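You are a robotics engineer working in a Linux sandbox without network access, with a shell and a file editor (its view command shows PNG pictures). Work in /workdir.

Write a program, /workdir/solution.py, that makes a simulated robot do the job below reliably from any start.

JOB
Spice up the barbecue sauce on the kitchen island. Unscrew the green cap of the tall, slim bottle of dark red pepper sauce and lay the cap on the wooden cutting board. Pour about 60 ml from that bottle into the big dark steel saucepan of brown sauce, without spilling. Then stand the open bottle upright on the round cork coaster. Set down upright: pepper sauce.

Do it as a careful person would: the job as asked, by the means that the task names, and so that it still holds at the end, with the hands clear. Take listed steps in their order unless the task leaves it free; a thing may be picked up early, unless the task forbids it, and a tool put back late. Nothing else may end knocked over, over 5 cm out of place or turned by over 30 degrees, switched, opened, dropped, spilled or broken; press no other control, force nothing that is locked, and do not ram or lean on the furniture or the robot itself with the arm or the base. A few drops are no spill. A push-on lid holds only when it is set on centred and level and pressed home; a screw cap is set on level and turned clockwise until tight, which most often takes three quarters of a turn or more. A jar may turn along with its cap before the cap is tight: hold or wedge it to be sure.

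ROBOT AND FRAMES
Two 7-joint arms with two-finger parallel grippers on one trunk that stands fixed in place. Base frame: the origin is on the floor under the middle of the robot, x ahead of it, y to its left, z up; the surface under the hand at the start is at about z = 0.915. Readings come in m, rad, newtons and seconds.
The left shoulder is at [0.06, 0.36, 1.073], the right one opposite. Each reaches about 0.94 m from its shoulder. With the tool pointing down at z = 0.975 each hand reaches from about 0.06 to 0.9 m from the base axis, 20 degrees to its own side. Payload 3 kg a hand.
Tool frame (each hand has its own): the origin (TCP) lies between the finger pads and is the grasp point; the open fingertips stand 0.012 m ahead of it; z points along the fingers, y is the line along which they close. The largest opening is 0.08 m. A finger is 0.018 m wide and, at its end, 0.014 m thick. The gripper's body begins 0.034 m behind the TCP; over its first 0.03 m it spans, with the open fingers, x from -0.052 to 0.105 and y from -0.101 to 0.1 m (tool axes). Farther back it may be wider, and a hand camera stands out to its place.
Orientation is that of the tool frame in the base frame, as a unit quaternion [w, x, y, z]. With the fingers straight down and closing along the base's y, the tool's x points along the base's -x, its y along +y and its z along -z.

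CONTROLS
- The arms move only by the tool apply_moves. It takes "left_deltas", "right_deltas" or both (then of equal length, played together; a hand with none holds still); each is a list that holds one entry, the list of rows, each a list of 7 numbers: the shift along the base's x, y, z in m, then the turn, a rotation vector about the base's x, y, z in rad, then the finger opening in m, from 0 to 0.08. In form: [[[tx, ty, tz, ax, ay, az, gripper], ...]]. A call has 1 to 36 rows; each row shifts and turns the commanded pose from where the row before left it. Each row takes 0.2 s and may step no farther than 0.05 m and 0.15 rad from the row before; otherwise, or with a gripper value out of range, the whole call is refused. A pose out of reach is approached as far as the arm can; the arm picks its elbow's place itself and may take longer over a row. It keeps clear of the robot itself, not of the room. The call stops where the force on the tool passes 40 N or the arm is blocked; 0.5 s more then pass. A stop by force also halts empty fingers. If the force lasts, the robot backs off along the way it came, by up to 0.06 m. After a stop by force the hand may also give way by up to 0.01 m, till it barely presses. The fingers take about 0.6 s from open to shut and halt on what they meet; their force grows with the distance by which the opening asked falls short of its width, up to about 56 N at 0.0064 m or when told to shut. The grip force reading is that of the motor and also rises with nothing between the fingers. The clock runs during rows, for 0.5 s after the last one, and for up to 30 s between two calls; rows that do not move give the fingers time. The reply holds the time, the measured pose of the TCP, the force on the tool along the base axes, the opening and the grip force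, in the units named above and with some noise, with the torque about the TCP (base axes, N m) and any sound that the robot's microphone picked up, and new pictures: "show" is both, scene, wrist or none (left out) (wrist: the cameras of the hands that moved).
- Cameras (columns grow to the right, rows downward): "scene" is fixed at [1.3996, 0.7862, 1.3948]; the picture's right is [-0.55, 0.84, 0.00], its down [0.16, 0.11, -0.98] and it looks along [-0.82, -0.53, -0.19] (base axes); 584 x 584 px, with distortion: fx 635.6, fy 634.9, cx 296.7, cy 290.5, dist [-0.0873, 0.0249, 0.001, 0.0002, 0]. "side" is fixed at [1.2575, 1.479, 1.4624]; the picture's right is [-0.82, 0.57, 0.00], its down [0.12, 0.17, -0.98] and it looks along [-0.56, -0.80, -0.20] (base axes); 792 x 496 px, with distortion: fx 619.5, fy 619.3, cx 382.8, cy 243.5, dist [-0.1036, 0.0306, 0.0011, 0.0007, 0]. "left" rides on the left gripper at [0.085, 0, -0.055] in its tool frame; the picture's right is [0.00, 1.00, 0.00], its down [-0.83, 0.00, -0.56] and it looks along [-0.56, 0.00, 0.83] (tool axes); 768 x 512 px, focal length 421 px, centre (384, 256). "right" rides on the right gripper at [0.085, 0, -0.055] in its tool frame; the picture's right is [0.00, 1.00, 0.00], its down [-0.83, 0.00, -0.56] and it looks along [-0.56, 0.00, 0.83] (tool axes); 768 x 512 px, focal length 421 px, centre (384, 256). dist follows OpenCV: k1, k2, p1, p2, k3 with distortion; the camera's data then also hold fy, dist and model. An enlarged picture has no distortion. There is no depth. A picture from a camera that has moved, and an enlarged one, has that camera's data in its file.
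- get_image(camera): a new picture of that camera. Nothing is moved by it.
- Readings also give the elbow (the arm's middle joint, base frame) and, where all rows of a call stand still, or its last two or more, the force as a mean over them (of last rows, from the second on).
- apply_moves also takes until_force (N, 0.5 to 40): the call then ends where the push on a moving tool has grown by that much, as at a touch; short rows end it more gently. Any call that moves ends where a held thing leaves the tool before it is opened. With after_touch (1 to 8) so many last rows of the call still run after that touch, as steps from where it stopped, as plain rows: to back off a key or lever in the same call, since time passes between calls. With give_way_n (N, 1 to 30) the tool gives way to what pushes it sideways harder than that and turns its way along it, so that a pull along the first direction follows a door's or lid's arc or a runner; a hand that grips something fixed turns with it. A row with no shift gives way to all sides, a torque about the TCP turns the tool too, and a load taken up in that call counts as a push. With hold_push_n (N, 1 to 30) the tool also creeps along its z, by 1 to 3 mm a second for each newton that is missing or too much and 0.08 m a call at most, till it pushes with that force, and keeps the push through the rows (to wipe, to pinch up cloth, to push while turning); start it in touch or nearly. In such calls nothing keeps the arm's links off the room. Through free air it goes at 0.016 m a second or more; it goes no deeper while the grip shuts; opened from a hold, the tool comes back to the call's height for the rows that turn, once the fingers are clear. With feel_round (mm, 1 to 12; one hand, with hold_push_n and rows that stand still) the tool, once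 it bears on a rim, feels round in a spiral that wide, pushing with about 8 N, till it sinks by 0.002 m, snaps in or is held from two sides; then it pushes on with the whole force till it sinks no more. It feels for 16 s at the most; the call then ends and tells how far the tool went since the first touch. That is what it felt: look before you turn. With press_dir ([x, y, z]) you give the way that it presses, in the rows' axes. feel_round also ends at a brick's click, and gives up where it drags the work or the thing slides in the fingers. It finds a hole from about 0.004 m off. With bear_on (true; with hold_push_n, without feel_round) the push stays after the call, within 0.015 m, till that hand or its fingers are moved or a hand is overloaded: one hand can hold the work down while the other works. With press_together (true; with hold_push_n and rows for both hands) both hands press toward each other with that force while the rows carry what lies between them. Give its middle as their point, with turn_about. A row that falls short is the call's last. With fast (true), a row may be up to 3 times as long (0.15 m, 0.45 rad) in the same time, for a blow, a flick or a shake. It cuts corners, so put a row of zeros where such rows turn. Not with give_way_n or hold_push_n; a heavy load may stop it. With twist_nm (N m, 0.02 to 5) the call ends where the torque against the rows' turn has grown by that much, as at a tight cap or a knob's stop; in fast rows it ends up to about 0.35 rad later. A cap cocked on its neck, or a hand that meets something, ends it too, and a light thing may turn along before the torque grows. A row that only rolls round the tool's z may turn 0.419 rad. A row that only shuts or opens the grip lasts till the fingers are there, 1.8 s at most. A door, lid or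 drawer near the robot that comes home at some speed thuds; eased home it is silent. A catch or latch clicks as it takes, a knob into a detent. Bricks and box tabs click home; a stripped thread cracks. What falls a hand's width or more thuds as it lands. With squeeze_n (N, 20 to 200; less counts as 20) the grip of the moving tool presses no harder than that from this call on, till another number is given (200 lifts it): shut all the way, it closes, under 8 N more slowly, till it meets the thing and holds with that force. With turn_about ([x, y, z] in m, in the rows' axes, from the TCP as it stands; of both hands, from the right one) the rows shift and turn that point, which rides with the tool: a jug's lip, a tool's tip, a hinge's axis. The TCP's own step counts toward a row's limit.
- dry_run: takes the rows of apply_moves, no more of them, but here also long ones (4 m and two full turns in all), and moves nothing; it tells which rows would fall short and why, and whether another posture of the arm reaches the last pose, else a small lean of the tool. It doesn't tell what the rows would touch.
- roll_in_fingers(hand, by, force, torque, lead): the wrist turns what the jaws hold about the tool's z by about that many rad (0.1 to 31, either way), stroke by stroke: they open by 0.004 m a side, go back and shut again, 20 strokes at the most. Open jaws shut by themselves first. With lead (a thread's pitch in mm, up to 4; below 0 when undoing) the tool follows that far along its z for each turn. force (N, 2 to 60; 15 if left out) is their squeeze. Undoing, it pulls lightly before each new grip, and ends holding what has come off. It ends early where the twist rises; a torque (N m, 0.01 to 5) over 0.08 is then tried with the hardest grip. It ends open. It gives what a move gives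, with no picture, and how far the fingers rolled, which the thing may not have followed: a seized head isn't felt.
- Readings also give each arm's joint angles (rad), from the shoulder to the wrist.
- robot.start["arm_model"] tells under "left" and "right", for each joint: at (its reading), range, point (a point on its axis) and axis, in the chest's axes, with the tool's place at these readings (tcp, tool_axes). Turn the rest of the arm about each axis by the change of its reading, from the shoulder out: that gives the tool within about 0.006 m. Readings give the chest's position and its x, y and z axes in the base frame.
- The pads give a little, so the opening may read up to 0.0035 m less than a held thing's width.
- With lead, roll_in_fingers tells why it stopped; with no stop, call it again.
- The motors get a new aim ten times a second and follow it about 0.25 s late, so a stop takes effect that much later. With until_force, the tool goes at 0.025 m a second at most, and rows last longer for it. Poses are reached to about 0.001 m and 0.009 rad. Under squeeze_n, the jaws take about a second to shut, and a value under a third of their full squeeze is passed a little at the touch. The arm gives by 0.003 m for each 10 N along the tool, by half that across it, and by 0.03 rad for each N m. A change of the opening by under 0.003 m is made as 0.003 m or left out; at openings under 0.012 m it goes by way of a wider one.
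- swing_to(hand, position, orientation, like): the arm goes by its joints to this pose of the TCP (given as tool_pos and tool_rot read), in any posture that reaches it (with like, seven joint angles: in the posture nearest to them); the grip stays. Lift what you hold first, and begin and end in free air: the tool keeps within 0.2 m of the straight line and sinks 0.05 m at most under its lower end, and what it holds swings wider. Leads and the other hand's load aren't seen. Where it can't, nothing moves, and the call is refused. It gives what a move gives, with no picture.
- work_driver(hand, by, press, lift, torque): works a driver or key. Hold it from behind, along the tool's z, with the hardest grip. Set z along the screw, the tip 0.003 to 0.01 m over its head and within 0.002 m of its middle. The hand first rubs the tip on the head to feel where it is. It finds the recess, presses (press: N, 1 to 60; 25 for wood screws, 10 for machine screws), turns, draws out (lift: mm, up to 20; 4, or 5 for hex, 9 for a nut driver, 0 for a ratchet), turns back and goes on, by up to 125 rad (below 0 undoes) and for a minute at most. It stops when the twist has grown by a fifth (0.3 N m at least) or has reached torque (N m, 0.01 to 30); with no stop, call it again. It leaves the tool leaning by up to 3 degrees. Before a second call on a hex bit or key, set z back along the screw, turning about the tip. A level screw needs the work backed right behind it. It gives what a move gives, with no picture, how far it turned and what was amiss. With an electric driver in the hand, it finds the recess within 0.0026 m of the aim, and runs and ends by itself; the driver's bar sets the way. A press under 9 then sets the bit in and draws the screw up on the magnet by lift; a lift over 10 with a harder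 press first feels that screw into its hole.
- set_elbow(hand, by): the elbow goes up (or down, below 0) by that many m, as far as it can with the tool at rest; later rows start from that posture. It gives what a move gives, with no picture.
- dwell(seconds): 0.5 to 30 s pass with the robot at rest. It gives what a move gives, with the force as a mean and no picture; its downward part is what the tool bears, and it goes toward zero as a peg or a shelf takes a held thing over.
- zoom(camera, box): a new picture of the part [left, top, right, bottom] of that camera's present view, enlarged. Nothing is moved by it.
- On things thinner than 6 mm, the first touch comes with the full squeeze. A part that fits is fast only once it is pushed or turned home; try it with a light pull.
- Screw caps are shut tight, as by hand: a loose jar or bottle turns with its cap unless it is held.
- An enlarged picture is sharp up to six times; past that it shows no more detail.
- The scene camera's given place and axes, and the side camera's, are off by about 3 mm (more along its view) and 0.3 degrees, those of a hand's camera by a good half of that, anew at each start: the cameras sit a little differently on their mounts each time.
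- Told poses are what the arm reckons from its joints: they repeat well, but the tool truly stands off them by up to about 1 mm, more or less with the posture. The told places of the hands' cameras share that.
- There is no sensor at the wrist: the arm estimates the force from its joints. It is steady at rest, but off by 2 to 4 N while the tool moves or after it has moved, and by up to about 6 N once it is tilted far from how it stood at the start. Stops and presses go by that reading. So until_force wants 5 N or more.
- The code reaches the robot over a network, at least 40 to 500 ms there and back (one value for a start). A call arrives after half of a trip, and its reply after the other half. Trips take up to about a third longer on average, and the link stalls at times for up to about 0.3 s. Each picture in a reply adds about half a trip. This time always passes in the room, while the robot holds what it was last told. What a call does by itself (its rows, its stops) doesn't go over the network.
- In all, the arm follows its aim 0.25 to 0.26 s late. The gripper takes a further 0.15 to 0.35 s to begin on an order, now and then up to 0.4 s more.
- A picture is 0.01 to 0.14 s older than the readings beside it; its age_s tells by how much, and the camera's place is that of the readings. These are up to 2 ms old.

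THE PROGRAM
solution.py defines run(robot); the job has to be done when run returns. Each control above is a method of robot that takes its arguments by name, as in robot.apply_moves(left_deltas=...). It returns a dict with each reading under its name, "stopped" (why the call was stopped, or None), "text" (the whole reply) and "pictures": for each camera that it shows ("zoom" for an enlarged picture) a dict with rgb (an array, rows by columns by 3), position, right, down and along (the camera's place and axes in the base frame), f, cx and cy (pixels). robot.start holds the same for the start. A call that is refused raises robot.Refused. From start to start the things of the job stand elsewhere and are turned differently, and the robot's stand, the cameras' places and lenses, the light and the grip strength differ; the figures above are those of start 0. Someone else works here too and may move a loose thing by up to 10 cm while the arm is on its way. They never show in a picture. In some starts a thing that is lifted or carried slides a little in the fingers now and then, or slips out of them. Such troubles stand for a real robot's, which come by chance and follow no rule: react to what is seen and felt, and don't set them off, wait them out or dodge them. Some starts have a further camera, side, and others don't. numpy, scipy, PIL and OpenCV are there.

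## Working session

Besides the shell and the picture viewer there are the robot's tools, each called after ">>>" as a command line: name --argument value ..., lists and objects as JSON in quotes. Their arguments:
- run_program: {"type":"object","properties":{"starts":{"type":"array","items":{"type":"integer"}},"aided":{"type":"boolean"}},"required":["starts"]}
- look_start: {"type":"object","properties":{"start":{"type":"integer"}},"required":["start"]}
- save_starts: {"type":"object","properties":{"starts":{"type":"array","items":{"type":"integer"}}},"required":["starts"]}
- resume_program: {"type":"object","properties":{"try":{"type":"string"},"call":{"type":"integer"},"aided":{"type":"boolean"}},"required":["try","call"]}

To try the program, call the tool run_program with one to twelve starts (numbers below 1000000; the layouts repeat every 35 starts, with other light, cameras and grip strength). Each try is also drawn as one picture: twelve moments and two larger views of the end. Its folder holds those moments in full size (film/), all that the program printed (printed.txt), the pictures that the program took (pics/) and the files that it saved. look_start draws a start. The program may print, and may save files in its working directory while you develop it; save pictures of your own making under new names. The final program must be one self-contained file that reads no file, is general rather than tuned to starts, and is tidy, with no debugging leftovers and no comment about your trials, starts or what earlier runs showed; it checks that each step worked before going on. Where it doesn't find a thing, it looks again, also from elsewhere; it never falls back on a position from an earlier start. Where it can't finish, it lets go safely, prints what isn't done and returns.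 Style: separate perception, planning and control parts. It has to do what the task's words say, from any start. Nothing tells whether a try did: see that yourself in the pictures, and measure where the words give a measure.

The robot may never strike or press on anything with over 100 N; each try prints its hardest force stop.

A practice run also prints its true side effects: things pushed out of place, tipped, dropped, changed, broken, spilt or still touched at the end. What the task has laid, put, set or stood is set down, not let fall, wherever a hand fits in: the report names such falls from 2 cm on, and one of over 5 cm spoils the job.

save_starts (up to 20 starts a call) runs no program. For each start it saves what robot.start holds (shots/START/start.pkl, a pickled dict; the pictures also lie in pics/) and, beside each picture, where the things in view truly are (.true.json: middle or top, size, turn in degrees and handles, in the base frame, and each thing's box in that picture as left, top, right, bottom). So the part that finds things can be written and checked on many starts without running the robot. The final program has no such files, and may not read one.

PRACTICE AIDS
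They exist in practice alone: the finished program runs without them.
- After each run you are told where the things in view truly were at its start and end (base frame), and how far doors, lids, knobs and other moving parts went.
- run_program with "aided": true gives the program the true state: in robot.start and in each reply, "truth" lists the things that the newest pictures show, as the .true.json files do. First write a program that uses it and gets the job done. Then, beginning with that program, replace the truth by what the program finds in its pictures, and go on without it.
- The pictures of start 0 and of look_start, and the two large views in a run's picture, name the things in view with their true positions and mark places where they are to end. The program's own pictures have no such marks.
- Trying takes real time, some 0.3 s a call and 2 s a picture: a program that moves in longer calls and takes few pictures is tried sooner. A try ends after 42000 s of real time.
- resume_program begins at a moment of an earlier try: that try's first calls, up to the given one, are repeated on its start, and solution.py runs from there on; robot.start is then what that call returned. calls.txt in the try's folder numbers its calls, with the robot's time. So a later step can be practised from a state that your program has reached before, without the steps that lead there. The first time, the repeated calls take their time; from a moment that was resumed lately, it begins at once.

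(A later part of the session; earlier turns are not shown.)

>>> run_program --starts '[16,17,18,19,23,24,25,26,27,28,29,31]' --aided true

```text
start 16: the program ran to its end; ended at 193 s after 92 calls; force stops 0; side effects: none; picture: runs/013_start16/film.png
truly, at the start (base frame, m): pepper sauce bottle middle [0.249, -0.046, 1.041], turned 146.0 degrees; wooden cutting board middle [0.438, 0.299, 0.926], turned 90.0 degrees; steel saucepan middle [0.353, 0.333, 1.011], turned -169.0 degrees; cork coaster middle [0.302, -0.345, 0.919], turned -95.0 degrees; lid middle [0.363, -0.037, 1.127], turned 94.0 degrees; cookbook cover middle [0.501, -0.361, 1.047], turned to 0.0 degrees (shut 0.0, open 175.0); lid middle [0.249, -0.046, 1.156], turned 146.0 degrees; first chapters of the cookbook middle [0.496, -0.362, 1.046], turned to 0.0 degrees (shut 0.0, open 165.0); cookbook middle [0.488, -0.363, 1.052], turned 93.0 degrees; glass measuring jug middle [0.411, -0.16, 0.978], turned 95.0 degrees; banded bunch of collard greens middle [0.413, -0.539, 1.115], turned 90.0 degrees; honey dipper middle [0.578, -0.24, 0.962], turned 88.0 degrees; whiskey bottle middle [0.363, -0.037, 1.025], turned 94.0 degrees; salt ramekin middle [0.552, -0.133, 0.941], turned 90.0 degrees; honey ramekin middle [0.608, -0.245, 0.941], turned 90.0 degrees; tomato middle [0.541, 0.121, 0.97]
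truly, at the end (base frame, m): pepper sauce bottle middle [0.305, -0.348, 1.05], turned 28.0 degrees; wooden cutting board middle [0.438, 0.299, 0.926], turned 90.0 degrees; steel saucepan middle [0.353, 0.333, 1.011], turned -169.0 degrees; cork coaster middle [0.302, -0.345, 0.919], turned -95.0 degrees; banded bunch of collard greens middle [0.413, -0.539, 1.115], turned 90.0 degrees; cookbook middle [0.488, -0.363, 1.052], turned 93.0 degrees; first chapters of the cookbook middle [0.496, -0.362, 1.046], turned to 0.0 degrees (shut 0.0, open 165.0); cookbook cover middle [0.501, -0.361, 1.047], turned to 0.0 degrees (shut 0.0, open 175.0); red spatula middle [0.478, 0.49, 0.944], turned 180.0 degrees; lid middle [0.363, -0.037, 1.127], turned 94.0 degrees; pig-shaped vase middle [0.387, -0.56, 1.03], turned 128.0 degrees; teaspoon middle [0.641, 0.307, 0.955], turned -124.0 degrees; mustard ramekin middle [0.656, 0.327, 0.941], turned 90.0 degrees; glass measuring jug middle [0.411, -0.16, 0.978], turned 95.0 degrees; spice tin lid middle [0.275, -0.55, 0.921], turned 90.0 degrees; whiskey bottle middle [0.363, -0.037, 1.025], turned 94.0 degrees
truly, parts that move: cookbook cover turns from 0 (shut) to 175 (open) degrees: 0 at the start, 0 to 0 on the way, 0 at the end; first chapters of the cookbook turns from 0 (shut) to 165 (open) degrees: 0 at the start, 0 to 0 on the way, 0 at the end
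Poured 57 ml.

start 17: the program ran to its end; ended at 235 s after 100 calls; force stops 0; side effects: none; picture: runs/013_start17/film.png
truly, at the start (base frame, m): pepper sauce bottle middle [0.267, -0.206, 1.041], turned -98.0 degrees; wooden cutting board middle [0.438, 0.299, 0.926], turned 90.0 degrees; steel saucepan middle [0.353, 0.333, 1.011], turned -169.0 degrees; cork coaster middle [0.311, -0.347, 0.919], turned 124.0 degrees; banded bunch of collard greens middle [0.413, -0.539, 1.115], turned 90.0 degrees; lid middle [0.363, -0.037, 1.127], turned 94.0 degrees; lid middle [0.267, -0.206, 1.156], turned -98.0 degrees; cookbook middle [0.488, -0.363, 1.052], turned 93.0 degrees; first chapters of the cookbook middle [0.496, -0.362, 1.046], turned to 0.0 degrees (shut 0.0, open 165.0); cookbook cover middle [0.501, -0.36, 1.047], turned to 0.0 degrees (shut 0.0, open 175.0); pig-shaped vase middle [0.387, -0.56, 1.03], turned 128.0 degrees; whiskey bottle middle [0.363, -0.037, 1.025], turned 94.0 degrees; tomato middle [0.541, 0.121, 0.97]; glass measuring jug middle [0.411, -0.16, 0.978], turned 95.0 degrees; wooden spoon middle [0.426, 0.143, 0.944], turned -157.0 degrees; empty ramekin middle [0.532, -0.004, 0.941], turned 90.0 degrees
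truly, at the end (base frame, m): pepper sauce bottle middle [0.312, -0.347, 1.049], turned 150.0 degrees; wooden cutting board middle [0.438, 0.299, 0.926], turned 90.0 degrees; steel saucepan middle [0.353, 0.333, 1.011], turned -169.0 degrees; cork coaster middle [0.311, -0.347, 0.919], turned 124.0 degrees; banded bunch of collard greens middle [0.413, -0.539, 1.115], turned 90.0 degrees; cookbook middle [0.488, -0.363, 1.052], turned 93.0 degrees; first chapters of the cookbook middle [0.496, -0.362, 1.046], turned to 0.0 degrees (shut 0.0, open 165.0); cookbook cover middle [0.501, -0.36, 1.047], turned to 0.0 degrees (shut 0.0, open 175.0); red spatula middle [0.478, 0.49, 0.944], turned 180.0 degrees; lid middle [0.363, -0.037, 1.127], turned 94.0 degrees; pig-shaped vase middle [0.387, -0.56, 1.03], turned 128.0 degrees; teaspoon middle [0.641, 0.307, 0.955], turned -124.0 degrees; mustard ramekin middle [0.655, 0.327, 0.941], turned 90.0 degrees; glass measuring jug middle [0.411, -0.16, 0.978], turned 95.0 degrees; spice tin lid middle [0.275, -0.55, 0.921], turned 90.0 degrees; whiskey bottle middle [0.363, -0.037, 1.025], turned 94.0 degrees
truly, parts that move: first chapters of the cookbook turns from 0 (shut) to 165 (open) degrees: 0 at the start, 0 to 0 on the way, 0 at the end; cookbook cover turns from 0 (shut) to 175 (open) degrees: 0 at the start, 0 to 0 on the way, 0 at the end
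Poured 63 ml.

start 18: the program ran to its end; ended at 212 s after 91 calls; force stops 0; side effects: none; picture: runs/013_start18/film.png
truly, at the start (base frame, m): pepper sauce bottle middle [0.257, -0.138, 1.041], turned -1.0 degrees; wooden cutting board middle [0.438, 0.299, 0.926], turned 90.0 degrees; steel saucepan middle [0.353, 0.333, 1.011], turned -169.0 degrees; cork coaster middle [0.267, -0.311, 0.919], turned 71.0 degrees; banded bunch of collard greens middle [0.413, -0.539, 1.115], turned 90.0 degrees; cookbook cover middle [0.501, -0.36, 1.047], turned to 0.0 degrees (shut 0.0, open 175.0); first chapters of the cookbook middle [0.496, -0.362, 1.046], turned to 0.0 degrees (shut 0.0, open 165.0); cookbook middle [0.488, -0.363, 1.052], turned 93.0 degrees; lid middle [0.363, -0.037, 1.127], turned 94.0 degrees; lid middle [0.257, -0.138, 1.156], turned -1.0 degrees; pig-shaped vase middle [0.387, -0.56, 1.03], turned 128.0 degrees; tomato middle [0.541, 0.121, 0.97]; honey dipper middle [0.578, -0.239, 0.962], turned 88.0 degrees; glass measuring jug middle [0.411, -0.16, 0.978], turned 95.0 degrees; whiskey bottle middle [0.363, -0.037, 1.025], turned 94.0 degrees; honey ramekin middle [0.609, -0.244, 0.941], turned 90.0 degrees
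truly, at the end (base frame, m): pepper sauce bottle middle [0.267, -0.311, 1.049], turned -126.0 degrees; wooden cutting board middle [0.438, 0.299, 0.926], turned 90.0 degrees; steel saucepan middle [0.353, 0.333, 1.011], turned -169.0 degrees; cork coaster middle [0.267, -0.311, 0.919], turned 71.0 degrees; banded bunch of collard greens middle [0.413, -0.539, 1.115], turned 90.0 degrees; cookbook middle [0.488, -0.363, 1.052], turned 93.0 degrees; lid middle [0.363, -0.037, 1.127], turned 94.0 degrees; first chapters of the cookbook middle [0.496, -0.362, 1.046], turned to 0.0 degrees (shut 0.0, open 165.0); cookbook cover middle [0.501, -0.36, 1.047], turned to 0.0 degrees (shut 0.0, open 175.0); red spatula middle [0.478, 0.49, 0.944], turned 180.0 degrees; teaspoon middle [0.641, 0.307, 0.955], turned -124.0 degrees; mustard ramekin middle [0.655, 0.327, 0.941], turned 90.0 degrees; glass measuring jug middle [0.411, -0.16, 0.978], turned 95.0 degrees; pig-shaped vase middle [0.387, -0.56, 1.03], turned 128.0 degrees; whiskey bottle middle [0.363, -0.037, 1.025], turned 94.0 degrees; spice tin lid middle [0.275, -0.55, 0.921], turned 90.0 degrees
truly, parts that move: cookbook cover turns from 0 (shut) to 175 (open) degrees: 0 at the start, 0 to 0 on the way, 0 at the end; first chapters of the cookbook turns from 0 (shut) to 165 (open) degrees: 0 at the start, 0 to 0 on the way, 0 at the end
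Poured 58 ml.

start 19: the program ran to its end; ended at 184 s after 91 calls; force stops 0; side effects: none; picture: runs/013_start19/film.png
truly, at the start (base frame, m): pepper sauce bottle middle [0.305, -0.039, 1.041], turned 90.0 degrees; wooden cutting board middle [0.488, 0.299, 0.926], turned 90.0 degrees; steel saucepan middle [0.403, 0.333, 1.011], turned -169.0 degrees; cork coaster middle [0.318, -0.297, 0.919], turned -1.0 degrees; lid middle [0.305, -0.039, 1.156], turned 90.0 degrees; lid middle [0.413, -0.037, 1.127], turned 94.0 degrees; banded bunch of collard greens middle [0.463, -0.539, 1.115], turned 90.0 degrees; cookbook middle [0.538, -0.363, 1.052], turned 93.0 degrees; first chapters of the cookbook middle [0.546, -0.362, 1.046], turned to 0.0 degrees (shut 0.0, open 165.0); cookbook cover middle [0.551, -0.361, 1.047], turned to 0.0 degrees (shut 0.0, open 175.0); glass measuring jug middle [0.461, -0.16, 0.978], turned 95.0 degrees; whiskey bottle middle [0.413, -0.037, 1.025], turned 94.0 degrees
truly, at the end (base frame, m): pepper sauce bottle middle [0.318, -0.298, 1.049], turned -21.0 degrees; wooden cutting board middle [0.488, 0.299, 0.926], turned 90.0 degrees; steel saucepan middle [0.403, 0.333, 1.011], turned -169.0 degrees; cork coaster middle [0.318, -0.297, 0.919], turned -1.0 degrees; banded bunch of collard greens middle [0.463, -0.539, 1.115], turned 90.0 degrees; lid middle [0.413, -0.037, 1.127], turned 94.0 degrees; cookbook middle [0.538, -0.363, 1.052], turned 93.0 degrees; red spatula middle [0.528, 0.49, 0.944], turned 180.0 degrees; first chapters of the cookbook middle [0.546, -0.362, 1.046], turned to 0.0 degrees (shut 0.0, open 165.0); cookbook cover middle [0.551, -0.361, 1.047], turned to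 0.0 degrees (shut 0.0, open 175.0); glass measuring jug middle [0.461, -0.16, 0.978], turned 95.0 degrees; teaspoon middle [0.691, 0.307, 0.955], turned -124.0 degrees; mustard ramekin middle [0.706, 0.327, 0.941], turned 90.0 degrees; pig-shaped vase middle [0.437, -0.56, 1.03], turned 128.0 degrees; whiskey bottle middle [0.413, -0.037, 1.025], turned 94.0 degrees; spice tin lid middle [0.325, -0.55, 0.921], turned 90.0 degrees
truly, parts that move: first chapters of the cookbook turns from 0 (shut) to 165 (open) degrees: 0 at the start, 0 to 0 on the way, 0 at the end; cookbook cover turns from 0 (shut) to 175 (open) degrees: 0 at the start, 0 to 0 on the way, 0 at the end
Poured 61 ml.

start 23: the program ran to its end; ended at 189 s after 91 calls; force stops 0; side effects: none; picture: runs/013_start23/film.png
truly, at the start (base frame, m): pepper sauce bottle middle [0.251, -0.143, 1.041], turned 166.0 degrees; wooden cutting board middle [0.438, 0.299, 0.926], turned 90.0 degrees; steel saucepan middle [0.353, 0.333, 1.011], turned -169.0 degrees; cork coaster middle [0.293, -0.349, 0.919], turned 103.0 degrees; lid middle [0.363, -0.037, 1.127], turned 94.0 degrees; cookbook middle [0.488, -0.363, 1.052], turned 93.0 degrees; first chapters of the cookbook middle [0.496, -0.362, 1.046], turned to 0.0 degrees (shut 0.0, open 165.0); cookbook cover middle [0.501, -0.361, 1.047], turned to 0.0 degrees (shut 0.0, open 175.0); banded bunch of collard greens middle [0.413, -0.539, 1.115], turned 90.0 degrees; lid middle [0.251, -0.143, 1.156], turned 166.0 degrees; whiskey bottle middle [0.363, -0.037, 1.025], turned 94.0 degrees; glass measuring jug middle [0.411, -0.16, 0.978], turned 95.0 degrees; pig-shaped vase middle [0.387, -0.56, 1.03], turned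 128.0 degrees; honey dipper middle [0.578, -0.24, 0.962], turned 88.0 degrees; tomato middle [0.541, 0.121, 0.97]; wooden spoon middle [0.426, 0.143, 0.944], turned -157.0 degrees
truly, at the end (base frame, m): pepper sauce bottle middle [0.295, -0.347, 1.049], turned 46.0 degrees; wooden cutting board middle [0.438, 0.299, 0.926], turned 90.0 degrees; steel saucepan middle [0.353, 0.333, 1.011], turned -169.0 degrees; cork coaster middle [0.293, -0.349, 0.919], turned 103.0 degrees; banded bunch of collard greens middle [0.413, -0.539, 1.115], turned 90.0 degrees; cookbook middle [0.488, -0.363, 1.052], turned 93.0 degrees; first chapters of the cookbook middle [0.496, -0.362, 1.046], turned to 0.0 degrees (shut 0.0, open 165.0); cookbook cover middle [0.501, -0.361, 1.047], turned to 0.0 degrees (shut 0.0, open 175.0); red spatula middle [0.478, 0.49, 0.944], turned 180.0 degrees; lid middle [0.363, -0.037, 1.127], turned 94.0 degrees; pig-shaped vase middle [0.387, -0.56, 1.03], turned 128.0 degrees; teaspoon middle [0.641, 0.307, 0.955], turned -124.0 degrees; mustard ramekin middle [0.656, 0.327, 0.941], turned 90.0 degrees; glass measuring jug middle [0.411, -0.16, 0.978], turned 95.0 degrees; spice tin lid middle [0.275, -0.55, 0.921], turned 90.0 degrees; whiskey bottle middle [0.363, -0.037, 1.025], turned 94.0 degrees
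truly, parts that move: first chapters of the cookbook turns from 0 (shut) to 165 (open) degrees: 0 at the start, 0 to 0 on the way, 0 at the end; cookbook cover turns from 0 (shut) to 175 (open) degrees: 0 at the start, 0 to 0 on the way, 0 at the end
Poured 59 ml.

start 24: the program ran to its end; ended at 198 s after 91 calls; force stops 0; side effects: none; picture: runs/013_start24/film.png
truly, at the start (base frame, m): pepper sauce bottle middle [0.255, -0.039, 1.041], turned 90.0 degrees; wooden cutting board middle [0.438, 0.299, 0.926], turned 90.0 degrees; steel saucepan middle [0.353, 0.333, 1.011], turned -169.0 degrees; cork coaster middle [0.352, -0.324, 0.919], turned -158.0 degrees; lid middle [0.363, -0.037, 1.127], turned 94.0 degrees; cookbook cover middle [0.501, -0.361, 1.047], turned to 0.0 degrees (shut 0.0, open 175.0); first chapters of the cookbook middle [0.496, -0.362, 1.046], turned to 0.0 degrees (shut 0.0, open 165.0); cookbook middle [0.488, -0.363, 1.052], turned 93.0 degrees; lid middle [0.255, -0.039, 1.156], turned 90.0 degrees; tomato middle [0.541, 0.121, 0.97]; banded bunch of collard greens middle [0.413, -0.539, 1.115], turned 90.0 degrees; teaspoon middle [0.641, 0.307, 0.955], turned -124.0 degrees; mustard ramekin middle [0.656, 0.327, 0.941], turned 90.0 degrees; glass measuring jug middle [0.411, -0.16, 0.978], turned 95.0 degrees; wooden spoon middle [0.426, 0.143, 0.944], turned -157.0 degrees; empty ramekin middle [0.676, 0.065, 0.941], turned 90.0 degrees
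truly, at the end (base frame, m): pepper sauce bottle middle [0.354, -0.324, 1.049], turned -16.0 degrees; wooden cutting board middle [0.438, 0.299, 0.926], turned 90.0 degrees; steel saucepan middle [0.353, 0.333, 1.011], turned -169.0 degrees; cork coaster middle [0.352, -0.324, 0.919], turned -159.0 degrees; banded bunch of collard greens middle [0.413, -0.539, 1.115], turned 90.0 degrees; cookbook middle [0.488, -0.363, 1.052], turned 93.0 degrees; first chapters of the cookbook middle [0.496, -0.362, 1.046], turned to 0.0 degrees (shut 0.0, open 165.0); cookbook cover middle [0.501, -0.361, 1.047], turned to 0.0 degrees (shut 0.0, open 175.0); lid middle [0.363, -0.037, 1.127], turned 94.0 degrees; red spatula middle [0.478, 0.49, 0.944], turned 180.0 degrees; glass measuring jug middle [0.411, -0.16, 0.978], turned 95.0 degrees; pig-shaped vase middle [0.387, -0.56, 1.03], turned 128.0 degrees; teaspoon middle [0.641, 0.307, 0.955], turned -124.0 degrees; mustard ramekin middle [0.656, 0.327, 0.941], turned 90.0 degrees; whiskey bottle middle [0.363, -0.037, 1.025], turned 94.0 degrees; honey dipper middle [0.578, -0.24, 0.962], turned 88.0 degrees
truly, parts that move: cookbook cover turns from 0 (shut) to 175 (open) degrees: 0 at the start, 0 to 0 on the way, 0 at the end; first chapters of the cookbook turns from 0 (shut) to 165 (open) degrees: 0 at the start, 0 to 0 on the way, 0 at the end
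Poured 61 ml.

start 25: the program ran to its end; ended at 217 s after 92 calls; force stops 0; side effects: none; picture: runs/013_start25/film.png
truly, at the start (base frame, m): pepper sauce bottle middle [0.268, -0.217, 1.041], turned -152.0 degrees; wooden cutting board middle [0.438, 0.299, 0.926], turned 90.0 degrees; steel saucepan middle [0.353, 0.333, 1.011], turned -169.0 degrees; cork coaster middle [0.327, -0.349, 0.919], turned -38.0 degrees; banded bunch of collard greens middle [0.413, -0.539, 1.115], turned 90.0 degrees; lid middle [0.363, -0.037, 1.127], turned 94.0 degrees; lid middle [0.268, -0.217, 1.156], turned -152.0 degrees; cookbook middle [0.488, -0.363, 1.052], turned 93.0 degrees; cookbook cover middle [0.501, -0.361, 1.047], turned to 0.0 degrees (shut 0.0, open 175.0); first chapters of the cookbook middle [0.496, -0.362, 1.046], turned to 0.0 degrees (shut 0.0, open 165.0); pig-shaped vase middle [0.387, -0.56, 1.03], turned 128.0 degrees; whiskey bottle middle [0.363, -0.037, 1.025], turned 94.0 degrees
truly, at the end (base frame, m): pepper sauce bottle middle [0.325, -0.351, 1.049], turned 95.0 degrees; wooden cutting board middle [0.438, 0.299, 0.926], turned 90.0 degrees; steel saucepan middle [0.353, 0.333, 1.011], turned -169.0 degrees; cork coaster middle [0.327, -0.349, 0.919], turned -38.0 degrees; banded bunch of collard greens middle [0.413, -0.539, 1.115], turned 90.0 degrees; cookbook middle [0.488, -0.363, 1.052], turned 93.0 degrees; first chapters of the cookbook middle [0.496, -0.362, 1.046], turned to 0.0 degrees (shut 0.0, open 165.0); cookbook cover middle [0.501, -0.361, 1.047], turned to 0.0 degrees (shut 0.0, open 175.0); red spatula middle [0.478, 0.49, 0.944], turned 180.0 degrees; pig-shaped vase middle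 [0.387, -0.56, 1.03], turned 128.0 degrees; lid middle [0.363, -0.037, 1.127], turned 94.0 degrees; teaspoon middle [0.641, 0.307, 0.955], turned -124.0 degrees; mustard ramekin middle [0.656, 0.327, 0.941], turned 90.0 degrees; glass measuring jug middle [0.411, -0.16, 0.978], turned 95.0 degrees; spice tin lid middle [0.275, -0.55, 0.921], turned 90.0 degrees; whiskey bottle middle [0.363, -0.037, 1.025], turned 94.0 degrees
truly, parts that move: cookbook cover turns from 0 (shut) to 175 (open) degrees: 0 at the start, 0 to 0 on the way, 0 at the end; first chapters of the cookbook turns from 0 (shut) to 165 (open) degrees: 0 at the start, 0 to 0 on the way, 0 at the end
Poured 62 ml.

start 26: the program ran to its end; ended at 202 s after 91 calls; force stops 0; side effects: none; picture: runs/013_start26/film.png
truly, at the start (base frame, m): pepper sauce bottle middle [0.298, -0.116, 1.041], turned -119.0 degrees; wooden cutting board middle [0.488, 0.299, 0.926], turned 90.0 degrees; steel saucepan middle [0.403, 0.333, 1.011], turned -169.0 degrees; cork coaster middle [0.342, -0.344, 0.919], turned -176.0 degrees; lid middle [0.413, -0.037, 1.127], turned 94.0 degrees; banded bunch of collard greens middle [0.463, -0.539, 1.115], turned 90.0 degrees; lid middle [0.298, -0.116, 1.156], turned -119.0 degrees; cookbook middle [0.538, -0.363, 1.052], turned 93.0 degrees; first chapters of the cookbook middle [0.546, -0.362, 1.046], turned to 0.0 degrees (shut 0.0, open 165.0); cookbook cover middle [0.551, -0.36, 1.047], turned to 0.0 degrees (shut 0.0, open 175.0); tomato middle [0.591, 0.121, 0.97]; whiskey bottle middle [0.413, -0.037, 1.025], turned 94.0 degrees; wooden spoon middle [0.476, 0.143, 0.944], turned -157.0 degrees; pig-shaped vase middle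 [0.437, -0.56, 1.03], turned 128.0 degrees; empty ramekin middle [0.582, -0.004, 0.941], turned 90.0 degrees
truly, at the end (base frame, m): pepper sauce bottle middle [0.341, -0.346, 1.05], turned 129.0 degrees; wooden cutting board middle [0.488, 0.299, 0.926], turned 90.0 degrees; steel saucepan middle [0.403, 0.333, 1.011], turned -169.0 degrees; cork coaster middle [0.342, -0.344, 0.919], turned -176.0 degrees; banded bunch of collard greens middle [0.463, -0.539, 1.115], turned 90.0 degrees; cookbook middle [0.538, -0.363, 1.052], turned 93.0 degrees; first chapters of the cookbook middle [0.546, -0.362, 1.046], turned to 0.0 degrees (shut 0.0, open 165.0); cookbook cover middle [0.551, -0.36, 1.047], turned to 0.0 degrees (shut 0.0, open 175.0); red spatula middle [0.528, 0.49, 0.944], turned 180.0 degrees; lid middle [0.413, -0.037, 1.127], turned 94.0 degrees; pig-shaped vase middle [0.437, -0.56, 1.03], turned 128.0 degrees; teaspoon middle [0.691, 0.307, 0.955], turned -124.0 degrees; glass measuring jug middle [0.461, -0.16, 0.978], turned 95.0 degrees; mustard ramekin middle [0.705, 0.327, 0.941], turned 90.0 degrees; spice tin lid middle [0.325, -0.55, 0.921], turned 90.0 degrees; whiskey bottle middle [0.413, -0.037, 1.025], turned 94.0 degrees
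truly, parts that move: first chapters of the cookbook turns from 0 (shut) to 165 (open) degrees: 0 at the start, 0 to 0 on the way, 0 at the end; cookbook cover turns from 0 (shut) to 175 (open) degrees: 0 at the start, 0 to 0 on the way, 0 at the end
Poured 57 ml.

start 27: the program ran to its end; ended at 192 s after 91 calls; force stops 0; side effects: none; picture: runs/013_start27/film.png
truly, at the start (base frame, m): pepper sauce bottle middle [0.244, -0.199, 1.041], turned -97.0 degrees; wooden cutting board middle [0.438, 0.299, 0.926], turned 90.0 degrees; steel saucepan middle [0.353, 0.333, 1.011], turned -169.0 degrees; cork coaster middle [0.392, -0.328, 0.919], turned 11.0 degrees; lid middle [0.363, -0.037, 1.127], turned 94.0 degrees; lid middle [0.244, -0.199, 1.156], turned -97.0 degrees; banded bunch of collard greens middle [0.413, -0.539, 1.115], turned 90.0 degrees; whiskey bottle middle [0.363, -0.037, 1.025], turned 94.0 degrees; cookbook middle [0.488, -0.363, 1.052], turned 93.0 degrees; first chapters of the cookbook middle [0.496, -0.362, 1.046], turned to 0.0 degrees (shut 0.0, open 165.0); cookbook cover middle [0.501, -0.36, 1.047], turned to 0.0 degrees (shut 0.0, open 175.0); glass measuring jug middle [0.411, -0.16, 0.978], turned 95.0 degrees; tomato middle [0.541, 0.121, 0.97]; wooden spoon middle [0.426, 0.143, 0.944], turned -157.0 degrees; empty ramekin middle [0.532, -0.004, 0.941], turned 90.0 degrees; salt ramekin middle [0.552, -0.132, 0.941], turned 90.0 degrees
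truly, at the end (base frame, m): pepper sauce bottle middle [0.394, -0.328, 1.049], turned 165.0 degrees; wooden cutting board middle [0.438, 0.299, 0.926], turned 90.0 degrees; steel saucepan middle [0.353, 0.333, 1.011], turned -169.0 degrees; cork coaster middle [0.392, -0.328, 0.919], turned 11.0 degrees; banded bunch of collard greens middle [0.413, -0.539, 1.115], turned 90.0 degrees; cookbook middle [0.488, -0.363, 1.052], turned 93.0 degrees; first chapters of the cookbook middle [0.496, -0.362, 1.046], turned to 0.0 degrees (shut 0.0, open 165.0); cookbook cover middle [0.501, -0.36, 1.047], turned to 0.0 degrees (shut 0.0, open 175.0); lid middle [0.363, -0.037, 1.127], turned 94.0 degrees; red spatula middle [0.478, 0.49, 0.944], turned 180.0 degrees; glass measuring jug middle [0.411, -0.16, 0.978], turned 95.0 degrees; pig-shaped vase middle [0.387, -0.56, 1.03], turned 128.0 degrees; teaspoon middle [0.641, 0.307, 0.955], turned -124.0 degrees; mustard ramekin middle [0.655, 0.327, 0.941], turned 90.0 degrees; honey dipper middle [0.578, -0.239, 0.962], turned 88.0 degrees; whiskey bottle middle [0.363, -0.037, 1.025], turned 94.0 degrees
truly, parts that move: first chapters of the cookbook turns from 0 (shut) to 165 (open) degrees: 0 at the start, 0 to 0 on the way, 0 at the end; cookbook cover turns from 0 (shut) to 175 (open) degrees: 0 at the start, 0 to 0 on the way, 0 at the end
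Poured 57 ml.

start 28: the program ran to its end; ended at 244 s after 99 calls; force stops 0; side effects: none; picture: runs/013_start28/film.png
truly, at the start (base frame, m): pepper sauce bottle middle [0.311, -0.129, 1.041], turned 28.0 degrees; wooden cutting board middle [0.488, 0.349, 0.926], turned 90.0 degrees; steel saucepan middle [0.403, 0.383, 1.011], turned -169.0 degrees; cork coaster middle [0.434, -0.309, 0.919], turned -104.0 degrees; lid middle [0.413, 0.013, 1.127], turned 94.0 degrees; banded bunch of collard greens middle [0.463, -0.489, 1.115], turned 90.0 degrees; lid middle [0.311, -0.129, 1.156], turned 28.0 degrees; whiskey bottle middle [0.413, 0.013, 1.025], turned 94.0 degrees; cookbook middle [0.538, -0.313, 1.052], turned 93.0 degrees; first chapters of the cookbook middle [0.546, -0.312, 1.046], turned to 0.0 degrees (shut 0.0, open 165.0); cookbook cover middle [0.551, -0.311, 1.047], turned to 0.0 degrees (shut 0.0, open 175.0); tomato middle [0.591, 0.171, 0.97]; glass measuring jug middle [0.461, -0.11, 0.978], turned 95.0 degrees; wooden spoon middle [0.476, 0.193, 0.944], turned -157.0 degrees; empty ramekin middle [0.582, 0.046, 0.941], turned 90.0 degrees; pig-shaped vase middle [0.437, -0.51, 1.03], turned 128.0 degrees
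truly, at the end (base frame, m): pepper sauce bottle middle [0.433, -0.307, 1.049], turned -75.0 degrees; wooden cutting board middle [0.488, 0.349, 0.926], turned 90.0 degrees; steel saucepan middle [0.403, 0.383, 1.011], turned -169.0 degrees; cork coaster middle [0.434, -0.309, 0.919], turned -104.0 degrees; banded bunch of collard greens middle [0.463, -0.489, 1.115], turned 90.0 degrees; cookbook middle [0.538, -0.313, 1.052], turned 93.0 degrees; first chapters of the cookbook middle [0.546, -0.312, 1.046], turned to 0.0 degrees (shut 0.0, open 165.0); cookbook cover middle [0.551, -0.311, 1.047], turned to 0.0 degrees (shut 0.0, open 175.0); pig-shaped vase middle [0.437, -0.51, 1.03], turned 128.0 degrees; red spatula middle [0.528, 0.54, 0.944], turned 180.0 degrees; lid middle [0.413, 0.013, 1.127], turned 94.0 degrees; teaspoon middle [0.691, 0.357, 0.955], turned -124.0 degrees; glass measuring jug middle [0.461, -0.11, 0.978], turned 95.0 degrees; mustard ramekin middle [0.706, 0.377, 0.941], turned 90.0 degrees; honey dipper middle [0.628, -0.19, 0.962], turned 88.0 degrees; tomato middle [0.591, 0.171, 0.97]
truly, parts that move: first chapters of the cookbook turns from 0 (shut) to 165 (open) degrees: 0 at the start, 0 to 0 on the way, 0 at the end; cookbook cover turns from 0 (shut) to 175 (open) degrees: 0 at the start, 0 to 0 on the way, 0 at the end
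Poured 62 ml.

start 29: the program ran to its end; ended at 189 s after 91 calls; force stops 0; side effects: none; picture: runs/013_start29/film.png
truly, at the start (base frame, m): pepper sauce bottle middle [0.254, -0.117, 1.041], turned -165.0 degrees; wooden cutting board middle [0.438, 0.299, 0.926], turned 90.0 degrees; steel saucepan middle [0.353, 0.333, 1.011], turned -169.0 degrees; cork coaster middle [0.304, -0.332, 0.919], turned -140.0 degrees; banded bunch of collard greens middle [0.413, -0.539, 1.115], turned 90.0 degrees; lid middle [0.363, -0.037, 1.127], turned 94.0 degrees; cookbook middle [0.488, -0.363, 1.052], turned 93.0 degrees; cookbook cover middle [0.501, -0.36, 1.047], turned to 0.0 degrees (shut 0.0, open 175.0); first chapters of the cookbook middle [0.496, -0.362, 1.046], turned to 0.0 degrees (shut 0.0, open 165.0); tomato middle [0.541, 0.121, 0.97]; lid middle [0.254, -0.117, 1.156], turned -165.0 degrees; wooden spoon middle [0.426, 0.143, 0.944], turned -157.0 degrees; pig-shaped vase middle [0.387, -0.56, 1.03], turned 128.0 degrees; whiskey bottle middle [0.363, -0.037, 1.025], turned 94.0 degrees; empty ramekin middle [0.532, -0.004, 0.941], turned 90.0 degrees; empty ramekin middle [0.676, 0.065, 0.941], turned 90.0 degrees
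truly, at the end (base frame, m): pepper sauce bottle middle [0.305, -0.333, 1.049], turned 78.0 degrees; wooden cutting board middle [0.438, 0.299, 0.926], turned 90.0 degrees; steel saucepan middle [0.353, 0.333, 1.011], turned -169.0 degrees; cork coaster middle [0.304, -0.332, 0.919], turned -140.0 degrees; banded bunch of collard greens middle [0.413, -0.539, 1.115], turned 90.0 degrees; cookbook middle [0.488, -0.363, 1.052], turned 93.0 degrees; first chapters of the cookbook middle [0.496, -0.362, 1.046], turned to 0.0 degrees (shut 0.0, open 165.0); cookbook cover middle [0.501, -0.36, 1.047], turned to 0.0 degrees (shut 0.0, open 175.0); lid middle [0.363, -0.037, 1.127], turned 94.0 degrees; red spatula middle [0.478, 0.49, 0.944], turned 180.0 degrees; pig-shaped vase middle [0.387, -0.56, 1.03], turned 128.0 degrees; teaspoon middle [0.641, 0.307, 0.955], turned -124.0 degrees; glass measuring jug middle [0.411, -0.16, 0.978], turned 95.0 degrees; mustard ramekin middle [0.655, 0.327, 0.941], turned 90.0 degrees; whiskey bottle middle [0.363, -0.037, 1.025], turned 94.0 degrees; spice tin lid middle [0.275, -0.55, 0.921], turned 90.0 degrees
truly, parts that move: cookbook cover turns from 0 (shut) to 175 (open) degrees: 0 at the start, 0 to 0 on the way, 0 at the end; first chapters of the cookbook turns from 0 (shut) to 165 (open) degrees: 0 at the start, 0 to 0 on the way, 0 at the end
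Poured 58 ml.

start 31: the program ran to its end; ended at 213 s after 91 calls; force stops 0; side effects: none; picture: runs/013_start31/film.png
truly, at the start (base frame, m): pepper sauce bottle middle [0.266, -0.1, 1.041], turned 157.0 degrees; wooden cutting board middle [0.438, 0.349, 0.926], turned 90.0 degrees; steel saucepan middle [0.353, 0.383, 1.011], turned -169.0 degrees; cork coaster middle [0.362, -0.3, 0.919], turned 77.0 degrees; lid middle [0.363, 0.013, 1.127], turned 94.0 degrees; lid middle [0.266, -0.1, 1.156], turned 157.0 degrees; banded bunch of collard greens middle [0.413, -0.489, 1.115], turned 90.0 degrees; cookbook middle [0.488, -0.313, 1.052], turned 93.0 degrees; cookbook cover middle [0.501, -0.311, 1.047], turned to 0.0 degrees (shut 0.0, open 175.0); first chapters of the cookbook middle [0.496, -0.312, 1.046], turned to 0.0 degrees (shut 0.0, open 165.0); whiskey bottle middle [0.363, 0.013, 1.025], turned 94.0 degrees; tomato middle [0.541, 0.171, 0.97]; glass measuring jug middle [0.411, -0.11, 0.978], turned 95.0 degrees; wooden spoon middle [0.426, 0.193, 0.944], turned -157.0 degrees
truly, at the end (base frame, m): pepper sauce bottle middle [0.363, -0.298, 1.049], turned 55.0 degrees; wooden cutting board middle [0.438, 0.349, 0.926], turned 90.0 degrees; steel saucepan middle [0.353, 0.383, 1.011], turned -169.0 degrees; cork coaster middle [0.362, -0.3, 0.919], turned 77.0 degrees; banded bunch of collard greens middle [0.413, -0.489, 1.115], turned 90.0 degrees; cookbook middle [0.488, -0.313, 1.052], turned 93.0 degrees; first chapters of the cookbook middle [0.496, -0.312, 1.046], turned to 0.0 degrees (shut 0.0, open 165.0); cookbook cover middle [0.501, -0.311, 1.047], turned to 0.0 degrees (shut 0.0, open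 175.0); pig-shaped vase middle [0.387, -0.51, 1.03], turned 128.0 degrees; lid middle [0.363, 0.013, 1.127], turned 94.0 degrees; teaspoon middle [0.641, 0.357, 0.955], turned -124.0 degrees; red spatula middle [0.478, 0.54, 0.944], turned 180.0 degrees; mustard ramekin middle [0.656, 0.377, 0.941], turned 90.0 degrees; glass measuring jug middle [0.411, -0.11, 0.978], turned 95.0 degrees; tomato middle [0.541, 0.171, 0.97]; honey dipper middle [0.578, -0.19, 0.962], turned 88.0 degrees
truly, parts that move: cookbook cover turns from 0 (shut) to 175 (open) degrees: 0 at the start, 0 to 0 on the way, 0 at the end; first chapters of the cookbook turns from 0 (shut) to 165 (open) degrees: 0 at the start, 0 to 0 on the way, 0 at the end
Poured 59 ml.
```

```bash
cd /workdir && python my/rep.py 'runs/013*' && cp my/clean.py my/clean_013.py
```

```text
013_start16 V0 335 ['37/36', '20/23'] None ['8:green', '25:green'] maxtilt 0.0 ['END bottle-coaster [  3.  -3. 131.] tilt 0 cap-board [-112. -133.   26.] tilt 0']    Poured 57 ml.
013_start17 V0 340 ['37/36', '18/23', '8/5'] None [] maxtilt 1.0 ['END bottle-coaster [  1.   0. 130.] tilt 0 cap-board [-115. -134.   26.] tilt 0']    Poured 63 ml.
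013_start18 V0 263 ['26/36', '31/34'] None [] maxtilt 0.0 ['END bottle-coaster [  0.   0. 130.] tilt 0 cap-board [-107. -133.   26.] tilt 0']    Poured 58 ml.
013_start19 V0 319 ['40/36', '21/20'] None ['8:green'] maxtilt 0.0 ['END bottle-coaster [  0.  -1. 130.] tilt 0 cap-board [-110. -133.   26.] tilt 0']    Poured 61 ml.
013_start23 V0 271 ['34/36', '25/26'] None ['8:green'] maxtilt 1.0 ['END bottle-coaster [  2.   2. 130.] tilt 0 cap-board [-112. -130.   26.] tilt 0']    Poured 59 ml.
013_start24 V0 291 ['35/36', '27/25'] None ['8:green'] maxtilt 1.0 ['END bottle-coaster [  2.   0. 130.] tilt 0 cap-board [-111. -136.   26.] tilt 0']    Poured 61 ml.
013_start25 V0 345 ['36/36', '25/24'] None [] maxtilt 1.0 ['END bottle-coaster [ -2.  -2. 130.] tilt 0 cap-board [-111. -131.   26.] tilt 0']    Poured 62 ml.
013_start26 V0 357 ['32/36', '25/28'] None [] maxtilt 1.0 ['END bottle-coaster [ -1.  -2. 131.] tilt 0 cap-board [-111. -135.   26.] tilt 0']    Poured 57 ml.
013_start27 V0 267 ['34/36', '22/26'] None [] maxtilt 0.0 ['END bottle-coaster [  2.   0. 130.] tilt 0 cap-board [-111. -133.   26.] tilt 0']    Poured 57 ml.
013_start28 V0 291 ['33/36', '23/27', '6/4'] None [] maxtilt 0.0 ['END bottle-coaster [ -1.   2. 130.] tilt 0 cap-board [-115. -132.   26.] tilt 0']    Poured 62 ml.
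013_start29 V0 344 ['41/36', '17/19'] None [] maxtilt 0.0 ['END bottle-coaster [  1.  -1. 130.] tilt 0 cap-board [-112. -136.   26.] tilt 0']    Poured 58 ml.
013_start31 V0 345 ['38/36', '22/22'] None ['8:green'] maxtilt 1.0 ['END bottle-coaster [  1.   2. 130.] tilt 0 cap-board [-115. -133.   26.] tilt 0']    Poured 59 ml.
```

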